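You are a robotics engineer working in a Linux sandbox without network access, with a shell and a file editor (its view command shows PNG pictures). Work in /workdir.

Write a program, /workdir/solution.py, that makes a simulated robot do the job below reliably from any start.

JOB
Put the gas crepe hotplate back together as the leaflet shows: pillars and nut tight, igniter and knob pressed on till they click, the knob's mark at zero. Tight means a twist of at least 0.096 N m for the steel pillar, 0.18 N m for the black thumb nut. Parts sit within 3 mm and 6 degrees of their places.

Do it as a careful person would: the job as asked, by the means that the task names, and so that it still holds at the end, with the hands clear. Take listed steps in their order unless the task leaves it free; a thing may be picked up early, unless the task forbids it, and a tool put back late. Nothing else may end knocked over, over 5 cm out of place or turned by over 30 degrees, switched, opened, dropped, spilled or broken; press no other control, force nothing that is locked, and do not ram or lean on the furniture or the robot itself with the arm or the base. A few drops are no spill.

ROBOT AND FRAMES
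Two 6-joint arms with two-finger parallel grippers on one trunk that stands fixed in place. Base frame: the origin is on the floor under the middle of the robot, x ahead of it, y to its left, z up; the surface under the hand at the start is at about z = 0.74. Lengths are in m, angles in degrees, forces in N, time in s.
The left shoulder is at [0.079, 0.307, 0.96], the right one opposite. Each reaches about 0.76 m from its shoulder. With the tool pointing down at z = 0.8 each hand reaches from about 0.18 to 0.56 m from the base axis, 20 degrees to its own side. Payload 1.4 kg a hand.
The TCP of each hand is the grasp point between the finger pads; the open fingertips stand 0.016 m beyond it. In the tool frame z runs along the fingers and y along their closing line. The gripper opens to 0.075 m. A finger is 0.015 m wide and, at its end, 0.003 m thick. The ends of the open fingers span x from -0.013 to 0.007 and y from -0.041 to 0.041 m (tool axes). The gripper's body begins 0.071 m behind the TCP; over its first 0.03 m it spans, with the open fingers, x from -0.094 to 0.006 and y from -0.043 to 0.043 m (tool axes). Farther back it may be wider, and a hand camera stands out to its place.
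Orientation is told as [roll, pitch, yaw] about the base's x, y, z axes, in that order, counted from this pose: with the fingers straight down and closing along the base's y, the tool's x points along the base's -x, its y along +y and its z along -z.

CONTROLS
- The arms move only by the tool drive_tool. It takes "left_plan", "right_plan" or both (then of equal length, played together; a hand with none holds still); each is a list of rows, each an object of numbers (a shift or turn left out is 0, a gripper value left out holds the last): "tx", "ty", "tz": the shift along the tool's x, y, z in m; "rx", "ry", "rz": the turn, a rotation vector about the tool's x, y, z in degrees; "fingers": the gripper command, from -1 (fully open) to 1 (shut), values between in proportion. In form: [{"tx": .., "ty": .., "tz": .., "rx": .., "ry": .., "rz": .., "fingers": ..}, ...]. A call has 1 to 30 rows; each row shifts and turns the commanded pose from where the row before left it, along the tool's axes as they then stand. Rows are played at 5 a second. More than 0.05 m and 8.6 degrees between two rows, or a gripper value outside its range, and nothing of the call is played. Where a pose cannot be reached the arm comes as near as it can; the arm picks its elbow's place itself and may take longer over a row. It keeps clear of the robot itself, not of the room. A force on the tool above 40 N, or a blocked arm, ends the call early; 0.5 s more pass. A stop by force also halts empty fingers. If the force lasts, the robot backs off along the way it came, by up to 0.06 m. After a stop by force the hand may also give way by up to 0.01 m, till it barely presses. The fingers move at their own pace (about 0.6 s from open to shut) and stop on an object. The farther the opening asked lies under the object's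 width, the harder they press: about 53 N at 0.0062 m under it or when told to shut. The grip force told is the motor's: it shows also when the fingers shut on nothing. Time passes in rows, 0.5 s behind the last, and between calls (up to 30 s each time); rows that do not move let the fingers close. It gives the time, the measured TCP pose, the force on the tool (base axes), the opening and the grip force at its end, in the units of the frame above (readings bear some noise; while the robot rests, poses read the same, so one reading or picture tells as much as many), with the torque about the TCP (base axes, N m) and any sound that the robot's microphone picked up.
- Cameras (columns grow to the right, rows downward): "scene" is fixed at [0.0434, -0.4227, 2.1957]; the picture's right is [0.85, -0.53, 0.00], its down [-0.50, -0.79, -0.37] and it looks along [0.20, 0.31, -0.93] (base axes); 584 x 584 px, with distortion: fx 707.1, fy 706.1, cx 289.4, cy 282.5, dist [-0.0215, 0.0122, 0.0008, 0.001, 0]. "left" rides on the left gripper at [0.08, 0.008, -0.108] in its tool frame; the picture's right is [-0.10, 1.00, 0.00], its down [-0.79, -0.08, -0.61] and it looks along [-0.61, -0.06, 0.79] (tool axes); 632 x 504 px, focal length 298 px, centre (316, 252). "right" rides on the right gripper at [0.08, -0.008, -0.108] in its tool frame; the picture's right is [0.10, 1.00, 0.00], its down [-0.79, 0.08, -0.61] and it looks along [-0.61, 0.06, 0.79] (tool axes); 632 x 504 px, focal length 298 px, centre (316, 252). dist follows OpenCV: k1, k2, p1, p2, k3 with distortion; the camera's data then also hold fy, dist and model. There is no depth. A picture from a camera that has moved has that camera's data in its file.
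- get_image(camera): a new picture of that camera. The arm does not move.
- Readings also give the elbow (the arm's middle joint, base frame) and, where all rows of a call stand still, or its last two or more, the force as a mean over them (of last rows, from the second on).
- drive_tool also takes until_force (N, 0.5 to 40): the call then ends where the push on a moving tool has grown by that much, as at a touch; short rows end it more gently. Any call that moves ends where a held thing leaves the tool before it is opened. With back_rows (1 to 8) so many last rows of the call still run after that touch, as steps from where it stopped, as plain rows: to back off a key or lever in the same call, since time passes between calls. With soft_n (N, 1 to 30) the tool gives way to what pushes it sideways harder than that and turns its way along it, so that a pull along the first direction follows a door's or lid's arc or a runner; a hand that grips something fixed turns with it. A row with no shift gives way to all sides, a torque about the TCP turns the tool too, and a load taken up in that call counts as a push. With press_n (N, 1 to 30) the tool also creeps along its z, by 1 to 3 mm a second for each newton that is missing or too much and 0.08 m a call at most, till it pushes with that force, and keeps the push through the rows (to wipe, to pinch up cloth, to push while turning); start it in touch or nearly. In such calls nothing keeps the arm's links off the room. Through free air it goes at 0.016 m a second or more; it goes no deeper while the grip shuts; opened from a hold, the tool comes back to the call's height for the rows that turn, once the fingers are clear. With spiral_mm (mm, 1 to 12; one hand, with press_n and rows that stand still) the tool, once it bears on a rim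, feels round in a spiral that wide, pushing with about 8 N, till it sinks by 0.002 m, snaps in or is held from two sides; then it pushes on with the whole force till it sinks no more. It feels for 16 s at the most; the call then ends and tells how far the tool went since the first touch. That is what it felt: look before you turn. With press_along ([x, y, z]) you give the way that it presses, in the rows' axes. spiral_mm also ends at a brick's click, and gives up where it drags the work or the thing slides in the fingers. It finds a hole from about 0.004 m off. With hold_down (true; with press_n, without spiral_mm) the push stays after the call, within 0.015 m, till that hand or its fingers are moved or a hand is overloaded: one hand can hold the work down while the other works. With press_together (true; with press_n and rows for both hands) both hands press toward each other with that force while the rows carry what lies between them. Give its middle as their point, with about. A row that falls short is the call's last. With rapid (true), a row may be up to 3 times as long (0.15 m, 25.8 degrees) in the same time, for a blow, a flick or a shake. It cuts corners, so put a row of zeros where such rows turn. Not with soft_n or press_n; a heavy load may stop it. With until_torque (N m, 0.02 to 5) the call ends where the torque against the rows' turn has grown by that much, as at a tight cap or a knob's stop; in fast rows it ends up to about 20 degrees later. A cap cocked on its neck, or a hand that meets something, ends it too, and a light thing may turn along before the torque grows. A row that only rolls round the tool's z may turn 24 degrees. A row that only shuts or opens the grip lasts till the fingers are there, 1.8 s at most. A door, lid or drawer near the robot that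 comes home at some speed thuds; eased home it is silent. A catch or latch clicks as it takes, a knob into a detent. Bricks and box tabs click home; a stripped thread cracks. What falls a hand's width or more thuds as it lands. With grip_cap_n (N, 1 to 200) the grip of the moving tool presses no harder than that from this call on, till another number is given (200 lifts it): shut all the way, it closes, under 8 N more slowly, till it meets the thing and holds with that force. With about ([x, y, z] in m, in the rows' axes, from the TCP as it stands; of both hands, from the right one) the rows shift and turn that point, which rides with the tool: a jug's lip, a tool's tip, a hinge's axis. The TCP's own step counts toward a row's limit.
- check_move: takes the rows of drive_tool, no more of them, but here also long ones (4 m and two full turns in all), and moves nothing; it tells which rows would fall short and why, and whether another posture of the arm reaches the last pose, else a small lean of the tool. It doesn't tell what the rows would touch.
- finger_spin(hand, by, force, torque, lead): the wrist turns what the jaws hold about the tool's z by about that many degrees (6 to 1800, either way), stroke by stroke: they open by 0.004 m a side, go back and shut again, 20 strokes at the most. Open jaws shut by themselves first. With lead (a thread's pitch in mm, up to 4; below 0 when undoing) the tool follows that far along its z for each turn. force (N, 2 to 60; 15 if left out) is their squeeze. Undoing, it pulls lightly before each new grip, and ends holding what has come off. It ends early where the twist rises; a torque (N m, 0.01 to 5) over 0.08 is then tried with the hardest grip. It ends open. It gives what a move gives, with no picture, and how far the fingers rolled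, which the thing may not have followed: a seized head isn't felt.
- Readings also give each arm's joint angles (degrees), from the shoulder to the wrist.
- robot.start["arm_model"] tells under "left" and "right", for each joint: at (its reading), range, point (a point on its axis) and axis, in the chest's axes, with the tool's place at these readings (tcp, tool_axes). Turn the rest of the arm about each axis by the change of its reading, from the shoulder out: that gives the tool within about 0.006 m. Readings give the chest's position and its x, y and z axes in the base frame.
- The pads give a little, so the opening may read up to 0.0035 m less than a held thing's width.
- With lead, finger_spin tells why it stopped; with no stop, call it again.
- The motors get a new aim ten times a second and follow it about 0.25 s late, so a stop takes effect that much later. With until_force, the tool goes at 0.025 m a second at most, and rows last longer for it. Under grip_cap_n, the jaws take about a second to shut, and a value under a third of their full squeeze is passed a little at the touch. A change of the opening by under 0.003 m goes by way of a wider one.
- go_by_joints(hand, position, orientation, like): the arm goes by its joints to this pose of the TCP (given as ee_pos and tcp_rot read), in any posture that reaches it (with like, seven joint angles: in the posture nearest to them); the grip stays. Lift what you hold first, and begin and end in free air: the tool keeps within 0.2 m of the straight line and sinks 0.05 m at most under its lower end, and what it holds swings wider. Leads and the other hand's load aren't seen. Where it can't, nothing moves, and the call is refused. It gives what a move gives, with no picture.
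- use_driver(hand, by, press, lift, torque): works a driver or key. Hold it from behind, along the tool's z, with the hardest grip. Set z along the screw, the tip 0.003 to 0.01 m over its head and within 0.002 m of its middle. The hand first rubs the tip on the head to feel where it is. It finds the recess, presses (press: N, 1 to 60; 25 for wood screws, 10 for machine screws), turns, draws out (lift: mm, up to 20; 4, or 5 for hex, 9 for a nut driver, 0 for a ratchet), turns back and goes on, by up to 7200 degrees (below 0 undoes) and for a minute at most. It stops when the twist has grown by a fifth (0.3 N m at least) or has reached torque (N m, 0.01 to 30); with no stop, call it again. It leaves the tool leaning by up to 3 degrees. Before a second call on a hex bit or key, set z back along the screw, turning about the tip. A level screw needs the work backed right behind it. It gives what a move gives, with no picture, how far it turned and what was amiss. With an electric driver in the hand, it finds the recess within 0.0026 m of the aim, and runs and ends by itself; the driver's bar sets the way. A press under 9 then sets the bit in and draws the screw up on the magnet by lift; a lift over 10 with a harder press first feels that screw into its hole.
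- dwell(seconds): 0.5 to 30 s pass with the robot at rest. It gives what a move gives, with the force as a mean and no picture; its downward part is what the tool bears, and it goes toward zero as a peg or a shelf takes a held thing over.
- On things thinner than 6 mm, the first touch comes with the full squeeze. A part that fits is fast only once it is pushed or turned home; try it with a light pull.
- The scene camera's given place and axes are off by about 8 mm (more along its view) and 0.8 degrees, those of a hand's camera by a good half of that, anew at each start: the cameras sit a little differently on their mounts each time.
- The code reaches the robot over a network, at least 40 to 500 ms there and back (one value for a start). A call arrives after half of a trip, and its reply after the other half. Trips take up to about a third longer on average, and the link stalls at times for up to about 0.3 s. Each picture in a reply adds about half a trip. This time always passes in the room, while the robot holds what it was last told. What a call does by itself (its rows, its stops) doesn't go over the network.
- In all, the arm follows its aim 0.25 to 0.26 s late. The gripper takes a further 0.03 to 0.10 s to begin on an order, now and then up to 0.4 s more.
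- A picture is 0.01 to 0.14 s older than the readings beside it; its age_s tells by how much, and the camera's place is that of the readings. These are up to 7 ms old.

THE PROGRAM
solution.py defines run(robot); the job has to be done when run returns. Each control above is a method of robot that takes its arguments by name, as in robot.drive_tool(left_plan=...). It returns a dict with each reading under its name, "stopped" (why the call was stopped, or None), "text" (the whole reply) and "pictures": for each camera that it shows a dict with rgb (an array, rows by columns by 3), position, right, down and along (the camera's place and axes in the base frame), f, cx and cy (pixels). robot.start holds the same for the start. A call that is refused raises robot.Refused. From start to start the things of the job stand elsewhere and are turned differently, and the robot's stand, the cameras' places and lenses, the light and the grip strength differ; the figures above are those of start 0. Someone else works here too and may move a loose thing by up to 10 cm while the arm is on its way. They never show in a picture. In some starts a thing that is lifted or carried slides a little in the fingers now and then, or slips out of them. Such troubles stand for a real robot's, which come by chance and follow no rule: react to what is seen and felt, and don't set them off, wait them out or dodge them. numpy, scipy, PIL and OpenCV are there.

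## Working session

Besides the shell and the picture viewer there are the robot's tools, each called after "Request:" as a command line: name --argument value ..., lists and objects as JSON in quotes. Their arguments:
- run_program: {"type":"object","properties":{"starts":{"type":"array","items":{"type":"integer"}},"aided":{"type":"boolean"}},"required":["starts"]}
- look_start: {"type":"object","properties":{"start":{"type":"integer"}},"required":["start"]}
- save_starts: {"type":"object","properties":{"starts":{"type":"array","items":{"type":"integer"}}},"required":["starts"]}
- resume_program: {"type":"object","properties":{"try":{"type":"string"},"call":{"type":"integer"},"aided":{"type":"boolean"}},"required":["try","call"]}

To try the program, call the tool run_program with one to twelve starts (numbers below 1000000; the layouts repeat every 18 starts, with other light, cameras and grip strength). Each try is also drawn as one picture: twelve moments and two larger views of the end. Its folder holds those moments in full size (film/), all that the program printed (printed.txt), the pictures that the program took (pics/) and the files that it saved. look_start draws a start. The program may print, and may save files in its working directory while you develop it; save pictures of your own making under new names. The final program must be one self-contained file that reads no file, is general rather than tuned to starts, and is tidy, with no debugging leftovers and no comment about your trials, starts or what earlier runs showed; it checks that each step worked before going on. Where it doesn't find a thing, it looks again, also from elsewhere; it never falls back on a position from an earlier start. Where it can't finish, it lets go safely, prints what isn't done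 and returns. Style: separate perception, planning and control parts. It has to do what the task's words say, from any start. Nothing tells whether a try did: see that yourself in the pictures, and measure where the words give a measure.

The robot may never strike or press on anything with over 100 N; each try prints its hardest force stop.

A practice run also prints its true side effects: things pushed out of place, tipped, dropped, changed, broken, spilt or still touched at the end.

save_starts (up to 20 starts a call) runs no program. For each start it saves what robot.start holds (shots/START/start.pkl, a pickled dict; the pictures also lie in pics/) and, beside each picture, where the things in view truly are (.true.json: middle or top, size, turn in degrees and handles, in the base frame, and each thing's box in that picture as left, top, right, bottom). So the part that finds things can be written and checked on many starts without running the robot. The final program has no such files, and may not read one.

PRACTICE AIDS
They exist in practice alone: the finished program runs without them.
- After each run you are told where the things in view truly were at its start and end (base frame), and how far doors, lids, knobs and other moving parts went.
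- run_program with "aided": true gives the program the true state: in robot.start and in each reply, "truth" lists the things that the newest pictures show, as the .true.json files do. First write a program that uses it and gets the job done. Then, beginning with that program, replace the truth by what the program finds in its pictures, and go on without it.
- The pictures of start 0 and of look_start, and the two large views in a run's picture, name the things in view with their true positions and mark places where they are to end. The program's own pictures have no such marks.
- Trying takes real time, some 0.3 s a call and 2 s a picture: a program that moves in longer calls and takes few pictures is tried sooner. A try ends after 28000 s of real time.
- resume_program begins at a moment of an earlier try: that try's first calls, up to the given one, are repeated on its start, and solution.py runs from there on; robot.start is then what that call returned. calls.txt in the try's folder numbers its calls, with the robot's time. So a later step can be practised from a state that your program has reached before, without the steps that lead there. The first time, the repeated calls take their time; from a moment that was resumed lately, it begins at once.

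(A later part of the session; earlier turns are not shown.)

```bash
cd /workdir; cat src/p_bench.py
```

```text
# ======================================================================================
# Control: the work bench, its calibration and the survey of the table
# ======================================================================================

# Points that the survey looks at, in the body's frame; y is counted toward the looking hand's side.
SURVEY = [(-0.2, 0.06), (-0.21, 0.2), (-0.23, 0.33), (-0.23, 0.46), (-0.17, 0.52), (-0.13, 0.42), (-0.14, 0.28),
          (0.04, 0.46), (0.2, 0.36), (0.1, 0.24), (0.2, 0.1)]
INVENTORY = [LEAFLET, PLATE, SHIELD, BURNER, BOARD, SLEEVE, KNOB, NUT, IGNITER] + [PILLAR] * 3 + [CAP] * 6
SURE_MERIT = 0.4


class Bench:
    """The robot with all that it knows of the table."""

    def __init__(self, robot):
        self.robot, self.calibration = robot, Calibration()
        self.arms = {hand: Arm(robot, hand, self.calibration) for hand in HANDS}
        self.things, self.shunned, self.wood, self.border, self.busy = [], [], {}, None, None
        self.guards, self.body_checked = [], False

    @property
    def table(self):
        return self.calibration.table

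    @property
    def arm(self):
        """The arm that is at work."""
        return self.arms[self.busy]

    @property
    def linkages(self):
        return {hand: self.calibration.linkage(hand) for hand in HANDS}

    @property
    def space(self):
        known = self.calibration.body_slot is not None
        return Space(self.table, self.things + self.guards + ([Thing(BODY, self.calibration.body)] if known else []), self.shunned)

    def take_arm(self, hand):
        """The arm to work with; the other one goes to rest first."""
        if self.busy != hand:
            self.park(OTHER[hand])
            self.busy = hand
        return self.arms[hand]

    def park(self, hand):
        arm, self.busy = self.arms[hand], hand
        try:
            self.travel(arm, rest_pose(hand))
        except (Short, Blocked):
            self.travel(arm, Pose([0.36, 0.3 * SIDE[hand], 0.98], TOOL_DOWN))
            self.travel(arm, rest_pose(hand))

    def path(self, arm, goal, opening=0.0, grasp=None):
        """A free way for the hand, and what it holds, from where it is to the goal."""
        arm.drift = Pose()
        balls, space = gripper_balls(max(arm.opening, opening)), self.space
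        if grasp:
            balls, space = np.r_[balls, load_balls(grasp.thing.kind, grasp.in_tool)], space.without(grasp.thing)
        way = plan_path(arm.linkage, arm.pose, within_reach(arm.linkage, goal), space, balls)
        if way is None:
            raise Blocked(f"the {arm.hand} hand has no free way")
        return way

    def travel(self, arm, goal, opening=None, **options):
        arm.move(*self.path(arm, goal, opening or 0.0), opening=opening, **options)

    def sight(self, arm, view, held=None, slack=0.0, learn=False):
        """Matches a view with the body, which makes the arm's moves nearby exact. Tells whether it did."""
        clear = view.clear.copy()
        for thing in self.things:
            if thing is held or (thing.pose.p[2] > self.table + 0.03 and thing.kind is not SHIELD):
                thing.blot_out(view)
        matched = self.calibration.sight_body(view, learn, slack) or self.calibration.sight_body(view, False, slack, 4.0)
        if matched:
            arm.drift = view.camera @ (self.calibration.linkage(arm.hand).pose(view.q) @ view.mount).inv()
        view.clear = clear
        return matched

    def neighbours(self, thing):
        """The things that may hide a part of this one."""
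        return [other for other in self.space.things if other is not thing
                and length((other.middle - thing.middle)[:2]) < thing.kind.radius + other.kind.radius + 0.08]

    def surroundings(self, thing, view):
        """The neighbours of a thing; those that look like it are blotted out of the view."""
        others = self.neighbours(thing)
        for other in others:
            if other.kind is thing.kind:
                other.blot_out(view)
        return others

    def seated(self, kind):
        return next((thing for thing in self.things if thing.kind is kind and thing.seat is not None), None)

    def look_at(self, hand, target, distance, earlier=None, **wishes):
        """A picture of the target, from another side than the earlier poses, to which it adds its own."""
        earlier = [] if earlier is None else earlier
        pose = plan_look(self.calibration.linkage(hand), target, distance, self.space, earlier, **wishes)
        if pose is None:
            return None
        arm = self.take_arm(hand)
        earlier.append(pose)
        try:
            self.travel(arm, pose, opening=MAX_OPENING, rest=2)
        except Short as short:
            dbg("!! look", short, pose.p)  #DBG
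            arm.play([{"fingers": -1.0}, {}])
        except Blocked:
            dbg("!! look blocked", pose.p)  #DBG
            return None
        return arm.picture()

    @contextlib.contextmanager
    def lookout(self):
        """Lends the idle arm, posted where it sees the body past the busy hand, or None if there is no such place."""
        busy, idle, body = self.busy, OTHER[self.busy], self.calibration.body
        self.guards, self.busy = hand_guards(busy, self.arm.pose), idle
        try:
            try:
                view = self.look_at(idle, body.apply([-0.08, 0.0, 0.07]), 0.26, floor=0.15, side=body.R @ [-0.6, 0.45 * SIDE[idle], 1.0])
                yield self.arms[idle] if view else None
            finally:
                self.park(idle)
        finally:
            self.guards, self.busy = [], busy

    def spot_body(self, views):
        for x, y in ((0.45, 0.05), (0.45, -0.1), (0.6, 0.2), (0.6, -0.2), (0.35, 0.3), (0.35, -0.3), (0.65, 0.0)):
            body = find_body(views, self.table)
            if body is not None:
                return body
            view = self.look_at("left" if y > 0 else "right", np.array([x, y, self.table]), 0.36, floor=0.18)
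            views = [view] if view else []
        raise Setback("the hotplate's body was not found")

    def calibrate(self, hand, rough):
        """Views of the body from several sides tell the arm's errors and the body's place."""
        calibration, poses, views = self.calibration, [], []
        for count in (5, 2, 2):
            fresh = [self.look_at(hand, rough.apply([-0.03, 0.0, 0.05]), 0.24, poses, steep=0.3, floor=0.15) for _ in range(count)]
            fresh = [view for view in fresh if view]
            if fresh and not views:
                calibration.learn_mount(fresh)
            if not self.wood:
                calibration.put_body(find_body(fresh[:2], self.table) or rough, 15, 6)
            views += fresh
            if calibration.learn_views(views):
                dbg("calibrate", hand, len(views), calibration.arm_state(hand))  #DBG
                return views
        raise Setback(f"the {hand} camera could not be matched with the hotplate's body")

    def sweep(self, hand, shift=0.0):
        """Pictures of this hand's half of the table."""
        poses = []
        targets = [self.calibration.body.apply([x + shift, (y - shift) * SIDE[hand], 0.0]) for x, y in SURVEY]
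        views = [self.look_at(hand, target, 0.28, poses, steep=2.0, floor=0.15) for target in targets]
        return [view for view in views if view]

    def chart(self, views, middle, reach, known, make=Chart):
        for view in views:
            dye(self.calibration.place_view(view), self.wood[view.hand])
        return make(views, self.table, middle, np.array(reach), [Thing(BODY, self.calibration.body), *known], self.border)

    def survey(self):
        """Calibrates both arms and finds all things; it looks again at what is doubtful or missing."""
        self.calibration.reset()
        self.things, self.wood, self.border = [], {}, None
        rough, views = self.spot_body([arm.picture() for arm in self.arms.values()]), []
        for hand in HANDS:
            fresh = self.calibrate(hand, rough)
            rough = self.calibration.body
            fresh += self.sweep(hand)
            self.wood[hand] = wood_tint(fresh)
            views += fresh
        for shift in (0.04, -0.03, None):
            chart = self.chart(views, rough.p, (0.36, 0.66), [])
            self.things, self.border = chart.find(INVENTORY), chart.border
            doubtful = [thing for thing in self.things if thing.merit < SURE_MERIT and isinstance(thing.kind, Turned)]
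            dbg("chart", len(self.things), [thing.kind.name for thing in doubtful].__repr__())  #DBG
            if shift is None or (len(self.things) == len(INVENTORY) and not doubtful):
                break
            for thing in sorted(doubtful, key=lambda thing: thing.middle[1]):
                views += self.close_views(thing.middle, 2)
            if len(self.things) < len(INVENTORY):
                views += [view for hand in HANDS for view in self.sweep(hand, shift)]
        for thing in self.things:
            self.examine(thing)

    def close_views(self, point, count, distance=0.22, floor=0.1):
        hand, poses = nearest_hand(point), []
        return [view for view in (self.look_at(hand, point, distance, poses, floor=floor) for _ in range(count)) if view]

    def examine(self, thing):
        """Looks at a lying part from both ends and from both sides, to learn just how it lies."""
        if thing.pose.tilt > 45:
            along = unit(thing.pose.R[:, 2] * [1, 1, 0])
            sides = [UP + along, UP * 2 + np.cross(UP, along), UP - along, UP * 2 - np.cross(UP, along)]
            views = [self.look_at(nearest_hand(thing.middle), thing.middle, 0.2, floor=0.04, side=side) for side in sides]
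            if any(views):
                thing.pose = orient_thing(thing, [view for view in views if view], self.neighbours(thing)).pose
                for view in filter(None, views): dbg("examine", tru(self, thing), thing.pose.tilt, view=view, things=[thing])  #DBG

    def locate_body(self, hand, shift=3.0, turn=2.0):
        """Measures the body's place anew; it has likely moved by no more than shift mm and turn degrees."""
        calibration, earlier, fitted = self.calibration, self.calibration.body_slot, 0
        riders = [(thing, calibration.body.inv() @ thing.pose) for thing in self.things if thing.pose.p[2] > self.table + 0.03]
        calibration.loosen_body(shift, turn)
        for attempt in range(3):
            poses, views, fitted = [], [], 0
            while len(views) - fitted < 3 and fitted < 3:
                views.append(self.look_at(hand, calibration.body.apply([-0.05, 0.0, 0.05]), 0.24, poses, steep=0.3, floor=0.15))
                fitted += bool(views[-1]) and self.sight(self.arms[hand], views[-1], learn=True)
            dbg("body", fitted, len(views), calibration.body.p * 1000, calibration.body.yaw)  #DBG
            if fitted < 2 and attempt < 2:
                calibration.put_body(self.spot_body([view for view in views if view]), 15, 6)
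            elif fitted < 2:
                calibration.body_slot = earlier
            for thing, place in riders:
                thing.pose = calibration.body @ place
            if fitted >= 2:
                self.body_checked = True
                return
            hand = nearest_hand(calibration.body.p)
        raise Setback("the hotplate's body is not where it was")

    def search_near(self, kind, spot, views):
        """Looks round a spot for a thing that stands on the table, and then for one that has fallen anyhow."""
        spot, floor = np.r_[spot[:2], self.table], 0.14 if isinstance(kind, Turned) else 0.21
        for reach in (0.13, 0.22):
            views += self.close_views(spot, 3, 0.16 + reach, floor)
            for found in self.chart(views, spot, [reach + kind.radius] * 2, self.things).find([kind]):
                if found.merit > SURE_MERIT + 0.1 * (kind is not PILLAR):
                    return found
        for toward in (90, 170, 190, 270, 0):
            views += self.close_views(spot + bearing(toward) * (0.06 + kind.radius), 1, 0.28, floor)
        heap = self.chart(views, spot, [0.24 + kind.radius] * 2, self.things, Heap)
        guesses = heap.guesses(kind)
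        for _ in range(3):
            if guesses:
                guess, *others = guesses
                guesses = [other for other in others if length(other.middle - guess.middle) > 0.02]
                fresh = self.close_views(guess.middle, 4, 0.2 + kind.radius, floor)
                found, share = fit_fallen(guess, fresh, self.space.things, self.table) if len(fresh) > 1 else (None, 0.0)
                if found: dbg("confirm", found.middle * 1000, found.pose.tilt, share, tru(self, found), view=fresh[0], things=[found])  #DBG
                if share > 0.36 and heap.possible(found):
                    return found
        return None

    def search(self, kind, spot=None):
        """Looks for a missing thing round the spot where it was last, and then all over the table."""
        views = []
        found = None if spot is None else self.search_near(kind, spot, views)
        for shift in (0.0, 0.04):
            if not found:
                views += [view for hand in HANDS for view in self.sweep(hand, shift)]
                found = next(iter(self.chart(views, self.calibration.body.p, (0.36, 0.66), self.things).find([kind])), None)
        if not found:
            raise Setback(f"a {kind.name} is not to be found")
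        dbg("search", kind.name, len(views), found.pose.p * 1000, found.pose.tilt, tru(self, found))  #DBG
        self.things.append(found)
        self.examine(found)
        return found
```

```bash
cd /workdir; cat src/m_motion.py
```

```text
# ======================================================================================
# Control: moving the arms
# ======================================================================================

ROW_SHIFT, ROW_TURN, ROW_JOINT, ROWS_PER_CALL = 0.045, 8.4, 10.0, 30
ROW_KEYS = ("tx", "ty", "tz", "rx", "ry", "rz")
STIFFNESS = np.radians([80.0, 80.0, 80.0, 10.0, 10.0, 10.0])
DITHER = np.array([0.3, 0.8, -0.7, 0.6, 0.6, 0.5])


class Setback(Exception):
    """A step did not work out; it may be tried again."""


class Short(Setback):
    """An arm did not get as far as it was told to."""


class Blocked(Setback):
    """No free way was found, and nothing has moved."""


def fingers_for(opening):
    return float(np.clip(1 - 2 * opening / MAX_OPENING, -1, 1))


def strain(hand, q, force, point):
    """How far beyond q the joints must aim to exert a force at a point (tool frame), in degrees."""
    here = forward(hand, q).apply(point)
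    levers = np.array([forward(hand, q + d).apply(point) - here for d in np.eye(6) * 0.01]) / math.radians(0.01)
    return levers @ force / STIFFNESS


class Arm:
    """One arm. All poses given to it and told by it are true ones, corrected by the calibration.

    The joints stick within a few tenths of a degree of their aim. A fading dither leaves them in
    the middle of that play, where the readings also tell where the aim is."""

    def __init__(self, robot, hand, calibration):
        self.robot, self.hand, self.calibration = robot, hand, calibration
        self.load, self.drift, self.sounds = None, Pose(), ""
        camera = View(robot.start["pictures"][hand], hand, 0.0).camera
        offset = camera.p - (read_pose(robot.start, hand) @ MOUNT[hand]).p
        self.advance = offset @ camera.R[:, 2]
        self.bias = offset - self.advance * camera.R[:, 2]
        self.absorb(robot.start)
        self.aim = self.q

    def absorb(self, reply):
        self.reply = reply
        self.q = inverse(self.hand, read_pose(reply, self.hand).shifted(self.bias))
        self.opening, self.squeezing = reply[self.hand + "_width"], reply[self.hand + "_gripper_force"] > 5
        self.sounds += str(reply.get("heard", ""))
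        return reply

    @property
    def linkage(self):
        return self.calibration.linkage(self.hand, self.drift)

    @property
    def pose(self):
        return self.linkage.pose(self.q)

    def rows(self, joints, shift=ROW_SHIFT, turn=ROW_TURN):
        """Rows that lead the aim through these joint angles; the aim is taken to follow them."""
        rows = []
        for goal in map(clamped, joints):
            for count in itertools.count(1 + int(np.abs(goal - self.aim).max() / ROW_JOINT)):
                chain = [forward(self.hand, self.aim + (goal - self.aim) * k / count) for k in range(count + 1)]
                steps = [a.inv() @ b for a, b in zip(chain, chain[1:])]
                if all(length(step.p) <= shift and length(vec_of(step.R)) <= turn for step in steps):
                    break
            rows += [dict(zip(ROW_KEYS, map(float, np.r_[step.p, vec_of(step.R)]))) for step in steps]
            self.aim = goal
        return rows

    def play(self, rows, **options):
        for first in range(0, len(rows), ROWS_PER_CALL):
            try:
                reply = self.absorb(self.robot.drive_tool(**{self.hand + "_plan": rows[first:first + ROWS_PER_CALL]}, **options))
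            except self.robot.Refused as refusal:
                reply = {"stopped": str(refusal)}
            short = [reply[key] for key in reply if "out of reach" in key]
            if reply["stopped"] or short:
                self.aim = self.q
                raise (Setback if reply["stopped"] else Short)(f"the {self.hand} arm stopped: {reply['stopped'] or short[0]}")

    def joints(self, poses):
        linkage = self.linkage
        return [self.loaded(linkage.joints(pose)) for pose in poses]

    def loaded(self, q):
        return q if self.load is None else q + strain(self.hand, q, *self.load)

    def move(self, *poses, opening=None, shift=ROW_SHIFT, turn=ROW_TURN, rest=0, **options):
        """Moves through these poses. Before a rest it slows down, so that the arm is not left swinging."""
        joints = self.joints(poses)
        if rest:
            last = joints[-1] - [self.aim, *joints][-2]
            joints[-1:] = [joints[-1] - last * share * 4 / max(np.abs(last).max(), 4) for share in (1.0, 0.35, 0.0)]
        rows = self.rows(joints, shift, turn) + [{} for _ in range(rest)]
        if opening is not None:
            rows[0]["fingers"] = fingers_for(opening)
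        self.play(rows, **options)

    @staticmethod
    def steadiness(q):
        """The nearer the elbow is to straight, the less sure are its readings, and the sooner a shake reads as a force."""
        return np.clip((q[2] - FOREARM_BEND) / 34, 0.3, 1)

    def dither(self, q):
        return DITHER * [1, self.steadiness(q), self.steadiness(q), 1, 1, 1]

    def settle(self, *poses, within=0.9, tries=3, shake=1.0, opening=None, **pace):
        """Moves in free air through these poses and brings the tool exactly to the last."""
        joints = self.joints(poses)
        for attempt in range(tries):
            dither = self.dither(joints[-1]) * shake
            fading = [joints[-1] + dither * size * (-1) ** k for k, size in enumerate(np.linspace(1, 0.25, 8))]
            rows = self.rows(joints, **pace) + self.rows(fading + joints[-1:])
            if opening is not None:
                rows[0]["fingers"], opening = fingers_for(opening), None
            self.play(rows)
            self.aim, joints = self.aim + (self.loaded(self.q) - self.aim) * (0.6 if attempt else 0.9), joints[-1:]
            if length(poses[-1].minus(self.pose) * [1, 1, 0.4, 1, 1, 0.5]) < within:
                break

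    def creep(self, *poses, shake=0.6, rest=0, **options):
        """A slow move through close poses; a steady dither keeps the joints from sticking."""
        joints = self.joints(poses)
        shaken = [q + self.dither(q) * shake * (-1) ** k for k, q in enumerate(joints)]
        self.play(self.rows(shaken + joints[-1:]) + [{} for _ in range(rest)], **options)

    def turn(self, *poses, torque):
        """Turns what the fingers hold through these poses. Tells whether it resisted with this torque."""
        try:
            self.move(*poses, until_torque=torque)
        except Setback as stop:
            dbg("turn stop", str(stop)[22:80])  #DBG
            if self.opening < 0.003 or not any(words in str(stop) for words in ("torque grew", "left the tool")):
                raise
            return True
        return False

    def regrip(self, *poses, opening, force):
        """Opens the fingers, moves through these poses and shuts them again."""
        self.play([{"fingers": fingers_for(opening)}] + self.rows(self.joints(poses)) + [{}, {}, {"fingers": 1.0}], grip_cap_n=force)

    def twist(self, point):  #DBG
        force, moment = (np.array(self.reply[self.hand + key]) for key in ("_wrist_force", "_moment"))  #DBG
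        return float((moment + np.cross(self.pose.p - point, force))[2])  #DBG

    def relax(self):
        """Takes all strain off the tool where it is."""
        self.load = None
        self.play(self.rows([self.q], shift=0.004))

    def grip(self, force):
        self.play([{"fingers": 1.0}], grip_cap_n=force)

    def open(self, opening):
        self.play([{"fingers": fingers_for(opening)}])

    def picture(self):
        """A picture taken at rest. The camera's stated place also shows the small bias that the readings have."""
        for retakes_left in (2, 1, 0):
            reply = self.robot.get_image(camera=self.hand)
            self.sounds += str(reply.get("heard", ""))
            view = View(reply["pictures"][self.hand], self.hand, self.opening, self.advance)
            shift = forward(self.hand, view.q).p - forward(self.hand, self.q).p
            if length(shift) < 0.0015 and np.abs(view.q - self.q).max() * self.steadiness(self.q) < 0.5:
                self.bias = self.bias + 0.3 * shift
                break
            dbg("retake", shift * 1000, view.q - self.q)  #DBG
            if retakes_left:
                self.play([{}])
        self.q = view.q
        self.calibration.place_view(view)
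        view.camera = self.drift @ view.camera
        return view
```

```bash
cd /workdir; cat src/l_plan.py
```

```text
# ======================================================================================
# Planning: holds, and the legs by which a part gets to its seat
# ======================================================================================

YAWS = np.arange(0, 360, 10)
STAGING_COST, DRAG_COST, TROUBLE_COST = 2.5, 10.0, 3.0
STROKE_REACH, BODY_SHIFT = 0.705, 0.041
SHIELD_FLARE, LYING_ROOM = 8.0, 0.033

# For each kind: the width between the pads, the height of the fingertips over its foot, and the grip force.
GRIPS = {PILLAR: (0.018, 0.040, 42), IGNITER: (0.016, 0.031, 30), SLEEVE: (0.025, 0.005, 35), NUT: (0.027, 0.0065, 40),
         CAP: (0.0255, 0.004, 35), KNOB: (0.035, 0.006, 35), BURNER: (0.0355, 0.0118, 200), SHIELD: (0.005, 0.006, 200),
         PLATE: (0.005, None, 200), POST: (0.012, 0.022, 200), NOZZLE: (0.024, 0.004, 15)}

# For each kind, over its seat: the top of its peg, and a height that it gets under only by going on.
FITS = {PILLAR: (0.010, 0.0065), IGNITER: (0.012, 0.006), SHIELD: (0.054, 0.009), SLEEVE: (0.0505, 0.004), BURNER: (0.0305, 0.004),
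        NUT: (0.012, 0.008), CAP: (0.009, 0.004), PLATE: (0.007, 0.007), KNOB: (0.012, 0.006)}


class Hold:
    """A way to hold a part: the tool's pose in the part's frame, before a turn about the part's axis.

    A hold that drags has the shut fingers lying on the part's top."""

    def __init__(self, kind, tool, cost=0.0, drags=False):
        self.kind, self.tool, self.cost, self.drags = kind, tool, cost, drags
        self.width, _, self.force = GRIPS[kind]
        self.opening = 0.0 if drags else self.width + (0.014 if kind in (SHIELD, PLATE) else 0.012)

    def at(self, pose, yaw):
        return pose @ Pose(R=rot_z(yaw)) @ self.tool

    @property
    def blindness(self):
        """The cost of seeing a small part from the side, where its distance is hard to tell."""
        slant = angle_between(self.tool.R @ -MOUNT["left"].p, -UP)
        return (max(slant - 64, 0) / 7.5) ** 2 if isinstance(self.kind, Turned) else 0.0

    def way_out(self, pose, yaw):
        """The direction in which the open fingers come off the part."""
        return pose.R @ rot_z(yaw) @ HANDLES[0].R[:, 2] if self.kind is PLATE else UP


def pinch(point, lean, pad):
    """The leaning tool that has a point (x, z) of its pads at this point."""
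    R = tool_axes(0, lean)
    return Pose(point - R @ [pad[0], 0.0, pad[1]], R)


def holds_of(kind):
    height = GRIPS[kind][1]
    if kind in (PILLAR, IGNITER):
        leans = (-120, -110, -100, -90, -55, -50, -45, -40, -20, -10, 0, 10, 20, 30, 37, 44, 50, 55, 60, 65, 70, 90, 100, 110, 120)
        tips = np.interp(np.abs(leans), (70, 90, 100, 120), (0.016, 0.012, 0.012, 0.015))
        return [Hold(kind, pinch(UP * (height + 0.012 * (60 < lean < 80)), lean, (-0.003, tip))) for lean, tip in zip(leans, tips)]
    if kind is POST:
        return [Hold(kind, pinch(UP * height, lean, (-0.003, 0.008))) for lean in (30, 37, 44, 50, 55)]
    if kind is PLATE:
        return [Hold(kind, HANDLES[0] @ Pose(R=rot_z(turn)) @ pinch(np.array([HANDLE_LEG, 0, -0.031]), lean, (-0.002, 0.0165)),
                     abs(lean - 20) / 30) for turn in (0, 180) for lean in (5, 15, 25, 35, 45)]
    corners = [(lean, (-0.003 + 0.007 * np.clip(lean / 30, -1, 1), 0.017)) for lean in (-38, -30, -20, -10, 0, 10, 20, 30, 37, 44, 50, 54)]
    if kind is SHIELD:
        walls = [Pose([0.0, side * 0.077, height], rot_x(-side * SHIELD_FLARE)) for side in (-1, 1)]
        return [Hold(kind, wall @ pinch(np.zeros(3), lean, pad)) for lean, pad in corners for wall in walls]
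    across = [pinch(UP * kind.height / 2, lean, (-0.003, 0.012)) for lean in (-105, -90, 90, 105) if kind in (SLEEVE, NUT, CAP, KNOB)]
    return [Hold(kind, tool) for tool in [pinch(UP * height, lean, pad) for lean, pad in corners] + across]


def drags_of(kind):
    """The flat of the fingers on the far half of a part's top: this reaches farther than any pinch."""
    top = np.array([0.006, 0.0, HUB_TOP if kind is BURNER else kind.height])
    axes = [tool_axes(0, lean) @ rot_z(roll) for lean in (42, 48, 53, 57, 60, 63, 65) for roll in (-90, 90)]
    return [Hold(kind, Pose(top - R @ [-0.003, 0.0, 0.016] + UP * 0.0035, R), drags=True) for R in axes]


HOLDS = {kind: holds_of(kind) for kind in GRIPS}
DRAGS = {kind: drags_of(kind) for kind in (SLEEVE, BURNER, NUT, CAP, KNOB)}


def tool_costs(linkage, tools, balls, space, rises=(0.0, 0.02, 0.045), lift=0.015):
    """How awkward it is to bring the tool down to each pose, the last lift of the way straight; infinite where it cannot be done.

    An elbow that is nearly straight is dear, because the motors then sense forces that are not there."""
    leans = np.array([angle_between(tool.R[:, 2], -UP) for tool in tools])
    margins = np.array([joint_margin(linkage.joints(tool)) if lean < 72 else 0 for tool, lean in zip(tools, leans)])
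    costs, good = np.full(len(tools), math.inf), np.nonzero(margins > 1.5)[0]
    if len(good):
        tools = [tools[k] for k in good]
        lifted = np.array([linkage.joints(tool.raised(lift)) for tool in tools])
        margins = np.minimum(margins[good], [joint_margin(q) for q in lifted])
        bends = np.minimum(lifted[:, 2], [linkage.joints(tool)[2] for tool in tools])
        gap, floor = (np.reshape(gaps, (len(good), -1)).min(1) for gaps in space.gaps(balls, [t.raised(z) for t in tools for z in rises]))
        low = np.array([space.table + 0.008 - (tool.apply(HAND_BALLS[:, :3])[:, 2] - HAND_BALLS[:, 3]).min() for tool in tools])
        own = own_gaps(linkage.hand, balls, tools)
        terms = [leans[good] / 35, (14 - margins) / 9, (LEAST_BEND + 3 - bends) / 3, (0.008 - gap) / 0.004, low / 0.004, (0.012 - own) / 0.008]
        total = np.sum(np.maximum(terms, 0) ** 2, 0) + [TROUBLE_COST * space.troubles(linkage.hand, tool) for tool in tools]
        costs[good] = np.where((gap > 0.001) & (floor > 0.0012) & (margins > 0.8) & (own > -0.004), total, math.inf)
    return costs


def levelled(pose):
    """The pose of a lying round part, rolled so that its y axis is level."""
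    y = unit(np.cross(UP, pose.R[:, 2]))
    return Pose(pose.p, np.c_[np.cross(y, pose.R[:, 2]), y, pose.R[:, 2]]) if pose.tilt > 45 else pose


def hold_costs(linkage, holds, pose, space, lift=0.015):
    """The cost of each hold, at each yaw, on a part with this pose."""
    kind, costs = holds[0].kind, np.full((len(holds), len(YAWS)), math.inf)
    step = 180 if pose.tilt > 45 or kind in (PLATE, NOZZLE) else 60 if kind is BURNER and not holds[0].drags else 10
    if length((pose.p - arm_base(linkage.hand))[:2]) < 0.77 + kind.radius:
        for row, hold in enumerate(holds):
            tools = [hold.at(pose, yaw) for yaw in YAWS[::step // 10]]
            costs[row, ::step // 10] = hold.cost + tool_costs(linkage, tools, gripper_balls(hold.opening), space, lift=lift)
    return costs


class Leg:
    """One carry of a part by one hand, to its seat or to a stop on the table."""

    def __init__(self, hand, thing, hold, yaw, goal, cost):
        self.hand, self.thing, self.hold, self.yaw, self.goal, self.cost, self.final = hand, thing, hold, yaw, goal, cost, False


def best_leg(hand, thing, goal, first, second):
    """The leg by the cheapest hold that suits the tables of costs at both of its ends."""
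    period = thing.kind.repeat // 10 or 1
    first, second = (costs.reshape(len(costs), -1, period) for costs in (first, second))
    total = first.min(1) + second.min(1)
    row, offset = np.unravel_index(np.argmin(total), total.shape)
    pick, place = (YAWS[np.argmin(costs[row, :, offset]) * period + offset] for costs in (first, second))
    return Leg(hand, thing, HOLDS[thing.kind][row], pick, goal @ Pose(R=rot_z(place - pick)), total[row, offset])


def free_spots(radius, space, border, hands, count):
    """Places on the table, well apart, where a part can be left between two legs."""
    points = np.array([(x, y, space.table) for x in np.arange(0.26, 0.72, 0.02) for y in np.arange(-0.7, 0.7, 0.02)])
    room = np.min([thing.distance(points + UP * 0.004) for thing in space.things], 0) - radius
    room = np.minimum(room, [depth_within(border, point) - radius for point in points])
    reach = np.max([np.linalg.norm((points - arm_base(hand))[:, :2], axis=1) for hand in hands], 0)
    worth = np.where((room > 0.012) & (reach < 0.68), np.minimum(room, 0.06) - 0.25 * np.abs(reach - 0.45), -math.inf)
    spots = []
    while len(spots) < count and np.isfinite(worth.max()):
        spots.append(points[np.argmax(worth)])
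        worth[np.linalg.norm(points - spots[-1], axis=1) < 0.05] = -math.inf
    return spots


def plan_put_down(linkage, kind, in_tool, opening, space, border):
    """A free place on the table for a held part, standing if that can be done; None if there is none."""
    standing = [Pose(spot, rot_z(yaw)) for spot in free_spots(kind.radius, space, border, [linkage.hand], 24) for yaw in YAWS]
    lying = [laid(kind, spot, yaw) @ Pose(R=rot_z(roll)) for spot in free_spots(LYING_ROOM, space, border, [linkage.hand], 4)
             for yaw in YAWS[::3] for roll in YAWS if isinstance(kind, Turned)]
    for poses in filter(None, (standing, lying)):
        costs = tool_costs(linkage, [pose @ in_tool.inv() for pose in poses], gripper_balls(opening), space)
        if np.isfinite(costs.min()):
            return poses[int(np.argmin(costs))]
    return None


class Route:
    """The ways in which one part can get from where it is to a seat."""

    def __init__(self, linkages, thing, seat, space, border):
        thing.pose = levelled(thing.pose)
        self.linkages, self.thing, self.seat, self.space, self.border = linkages, thing, seat, space.without(thing), border
        self.picks = {hand: self.costs(hand, thing.pose) for hand in HANDS}
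        self.places = {hand: self.costs(hand, seat, FITS[thing.kind][0] + 0.005) + self.sight_costs(hand) for hand in HANDS}

    def sight_costs(self, hand):
        """What each hold costs in sight at the seat. The plate is watched by the other hand, so its handle on that side is dearer."""
        if self.thing.kind is not PLATE:
            return np.array([[hold.blindness] for hold in HOLDS[self.thing.kind]])
        return 2.0 * np.array([[SIDE[hand] * (hold.at(self.seat, yaw).p - self.seat.p)[1] < 0 for yaw in YAWS] for hold in HOLDS[PLATE]])

    def costs(self, hand, pose, lift=0.015):
        return hold_costs(self.linkages[hand], HOLDS[self.thing.kind], pose, self.space, lift)

    def direct(self):
        for hand in HANDS:
            leg = best_leg(hand, self.thing, self.seat, self.picks[hand], self.places[hand])
            leg.final = True
            yield leg

    def staged(self, first, second):
        """Legs that stand the part on the table, from where the second hand takes it on."""
        thing = self.thing
        for spot in free_spots(thing.kind.radius, self.space, self.border, (first, second), 8):
            stops = {hand: self.costs(hand, Pose(spot)) for hand in {first, second}}
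            for steps in range(thing.kind.repeat // 10 or 1):
                there, onward = (np.roll(stops[hand], -steps, 1) for hand in (first, second))
                leg = best_leg(first, thing, Pose(spot, rot_z(10 * steps)), self.picks[first], there)
                leg.cost += STAGING_COST + best_leg(second, thing, self.seat, onward, self.places[second]).cost
                yield leg

    def relaid(self, hand):
        """Legs that lay a lying part down elsewhere, from where it can be stood up."""
        thing, kind = self.thing, self.thing.kind
        spots = free_spots(LYING_ROOM, self.space, self.border, [hand], 8)
        standing = np.min([self.costs(hand, Pose(spot)) for spot in spots] or [self.places[hand]], 0)
        for spot, turn in itertools.product(spots, range(0, 360, 30)):
            pose = laid(kind, spot, turn)
            there = self.costs(hand, pose)
            leg = best_leg(hand, thing, pose, self.picks[hand], there)
            leg.cost += 2 * STAGING_COST + best_leg(hand, thing, pose, there, standing).cost
            yield leg

    def dragged(self, hand):
        """Legs that draw a far part nearer."""
        thing, linkage, holds = self.thing, self.linkages[hand], DRAGS[self.thing.kind]
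        inward = (arm_base(hand) - thing.pose.p)[:2]
        first = hold_costs(linkage, holds, thing.pose, self.space) if length(inward) > 0.68 else np.full(1, math.inf)
        for turn, way in itertools.product((0, -25, 25), (0.055, 0.03)) if np.isfinite(first.min()) else ():
            goal = thing.pose.shifted(bearing(heading(inward) + turn) * way)
            lane = np.linspace(thing.pose.p, goal.p, 6)[1:] + UP * 0.005
            if all(other.distance(lane).min() > thing.kind.radius + 0.004 for other in self.space.things):
                total = np.maximum(first, hold_costs(linkage, holds, goal, self.space))
                row, column = np.unravel_index(np.argmin(total), total.shape)
                yield Leg(hand, thing, holds[row], YAWS[column], goal, DRAG_COST + total[row, column] / 4 + abs(turn) / 20 - 20 * way)

    def first_leg(self):
        """The first leg of the cheapest way, or None."""
        thing, legs = self.thing, list(self.direct())

        def dearer_than(cost):
            return min(leg.cost for leg in legs) > cost

        for first, second in itertools.product(HANDS, HANDS):
            if dearer_than(self.picks[first].min() + self.places[second].min() + STAGING_COST + 1):
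                legs += self.staged(first, second)
        if np.isfinite(min(costs.min() for costs in self.places.values())):
            for hand in HANDS:
                if thing.pose.tilt > 45 and dearer_than(self.picks[hand].min() + 2 * STAGING_COST + 6):
                    legs += self.relaid(hand)
            if thing.pose.tilt < 45 and thing.kind in DRAGS and min(costs.min() for costs in self.picks.values()) > 6:
                legs += self.dragged(nearest_hand(thing.pose.p))
        best = min(legs, key=lambda leg: leg.cost)
        return best if np.isfinite(best.cost) else None


def plan_stroke(linkage, kind, pose, space):
    """The hold with the widest free swing about a part's axis: its worth, itself, and the yaws at which its strokes begin and end."""
    options = []
    for hold in HOLDS[kind]:
        balls = gripper_balls(hold.opening)
        costs = tool_costs(linkage, [hold.at(pose, yaw) for yaw in range(0, 360, 5)], balls, space, (0.0,), 0.005)
        free = costs < min(costs.min() + 1.6, 1e9)
        for start in np.nonzero(free & ~np.roll(free, 1))[0]:
            run = int(np.argmin(np.roll(free, -start))) - 1
            middle, half = 5 * start + 2.5 * run, min(2.5 * run, 100)
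            if run > 2:
                options.append((math.log(half) - 0.25 * costs.min() - 0.06 * hold.blindness, hold, middle + half, middle - half))
    return max(options, key=lambda option: option[0], default=None)


def reach_to(point):
    return min(length((point - arm_base(hand))[:2]) for hand in HANDS)


def plan_body_shift(linkages, body, space):
    """The leg that slides the body, by its post, so that its farthest stud can be worked on; None if there is no need or way."""
    stud = max(((body @ seat).p for seat in SEATS[PILLAR]), key=reach_to)
    if reach_to(stud) < STROKE_REACH:
        return None
    rim = body.apply(np.concatenate([solid.corners for solid in BODY.solids[1:5]]) * [1, 1, 0] + UP * 0.01)
    others = [thing for thing in space.things if thing.kind is not BODY]
    shifts = [bearing(a) * BODY_SHIFT * share for a in range(130, 231, 5) for share in (1.0, 0.85, 0.7)]
    post = Thing(POST, body.raised(PAN_FLOOR))
    post.seat = Pose(UP * PAN_FLOOR)
    for shift in sorted(shifts, key=lambda shift: reach_to(stud + shift)):
        if all(other.distance(rim + shift * share).min() > 0.005 for other in others for share in (0.5, 0.75, 1.0)):
            hand = nearest_hand(stud + shift)
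            costs = hold_costs(linkages[hand], HOLDS[POST], post.pose, space) + np.abs(wrap(YAWS + body.yaw - heading(-shift))) / 20
            row, column = np.unravel_index(np.argmin(costs), costs.shape)
            if np.isfinite(costs[row, column]):
                return Leg(hand, post, HOLDS[POST][row], YAWS[column], post.pose.shifted(shift), costs[row, column])
    return None


def plan_burner_turn(linkages, burner, turn, space):
    """The leg that turns the seated burner by so many degrees, held across one of its nozzles; None if there is no way."""
    legs = []
    for hand, point in itertools.product(HANDS, NOZZLES):
        spoke = Pose(point, rot_z(heading(point)))
        nozzle, goal = Thing(NOZZLE, burner.pose @ spoke), burner.pose @ Pose(R=rot_z(turn)) @ spoke
        nozzle.seat = burner.seat @ spoke
        costs = sum(hold_costs(linkages[hand], HOLDS[NOZZLE], pose, space.without(burner)) for pose in (nozzle.pose, goal))
        row, column = np.unravel_index(np.argmin(costs), costs.shape)
        legs.append(Leg(hand, nozzle, HOLDS[NOZZLE][row], YAWS[column], goal, costs[row, column]))
    return min((leg for leg in legs if np.isfinite(leg.cost)), key=lambda leg: leg.cost, default=None)


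class Hunt:
    """Where a hidden peg may be, given the covariance (square mm) of the aim and the places at which a part did not go on."""

    OFFSETS = np.array([(x, y, 0.0) for x in np.arange(-7, 7.1, 0.4) for y in np.arange(-7, 7.1, 0.4)]) / 1000

    def __init__(self, covariance):
        offsets = self.OFFSETS[:, :2] * 1000
        self.belief = (1 + (offsets @ np.linalg.inv(covariance) * offsets).sum(1) / 3) ** -2.5

    def nearness(self, offset):
        return np.exp(-(np.linalg.norm(self.OFFSETS - offset, axis=1) / 0.0011) ** 3)

    def next_after(self, miss):
        self.belief *= 1 - 0.85 * self.nearness(miss)
        return max(self.OFFSETS, key=lambda offset: self.belief @ self.nearness(offset))
```

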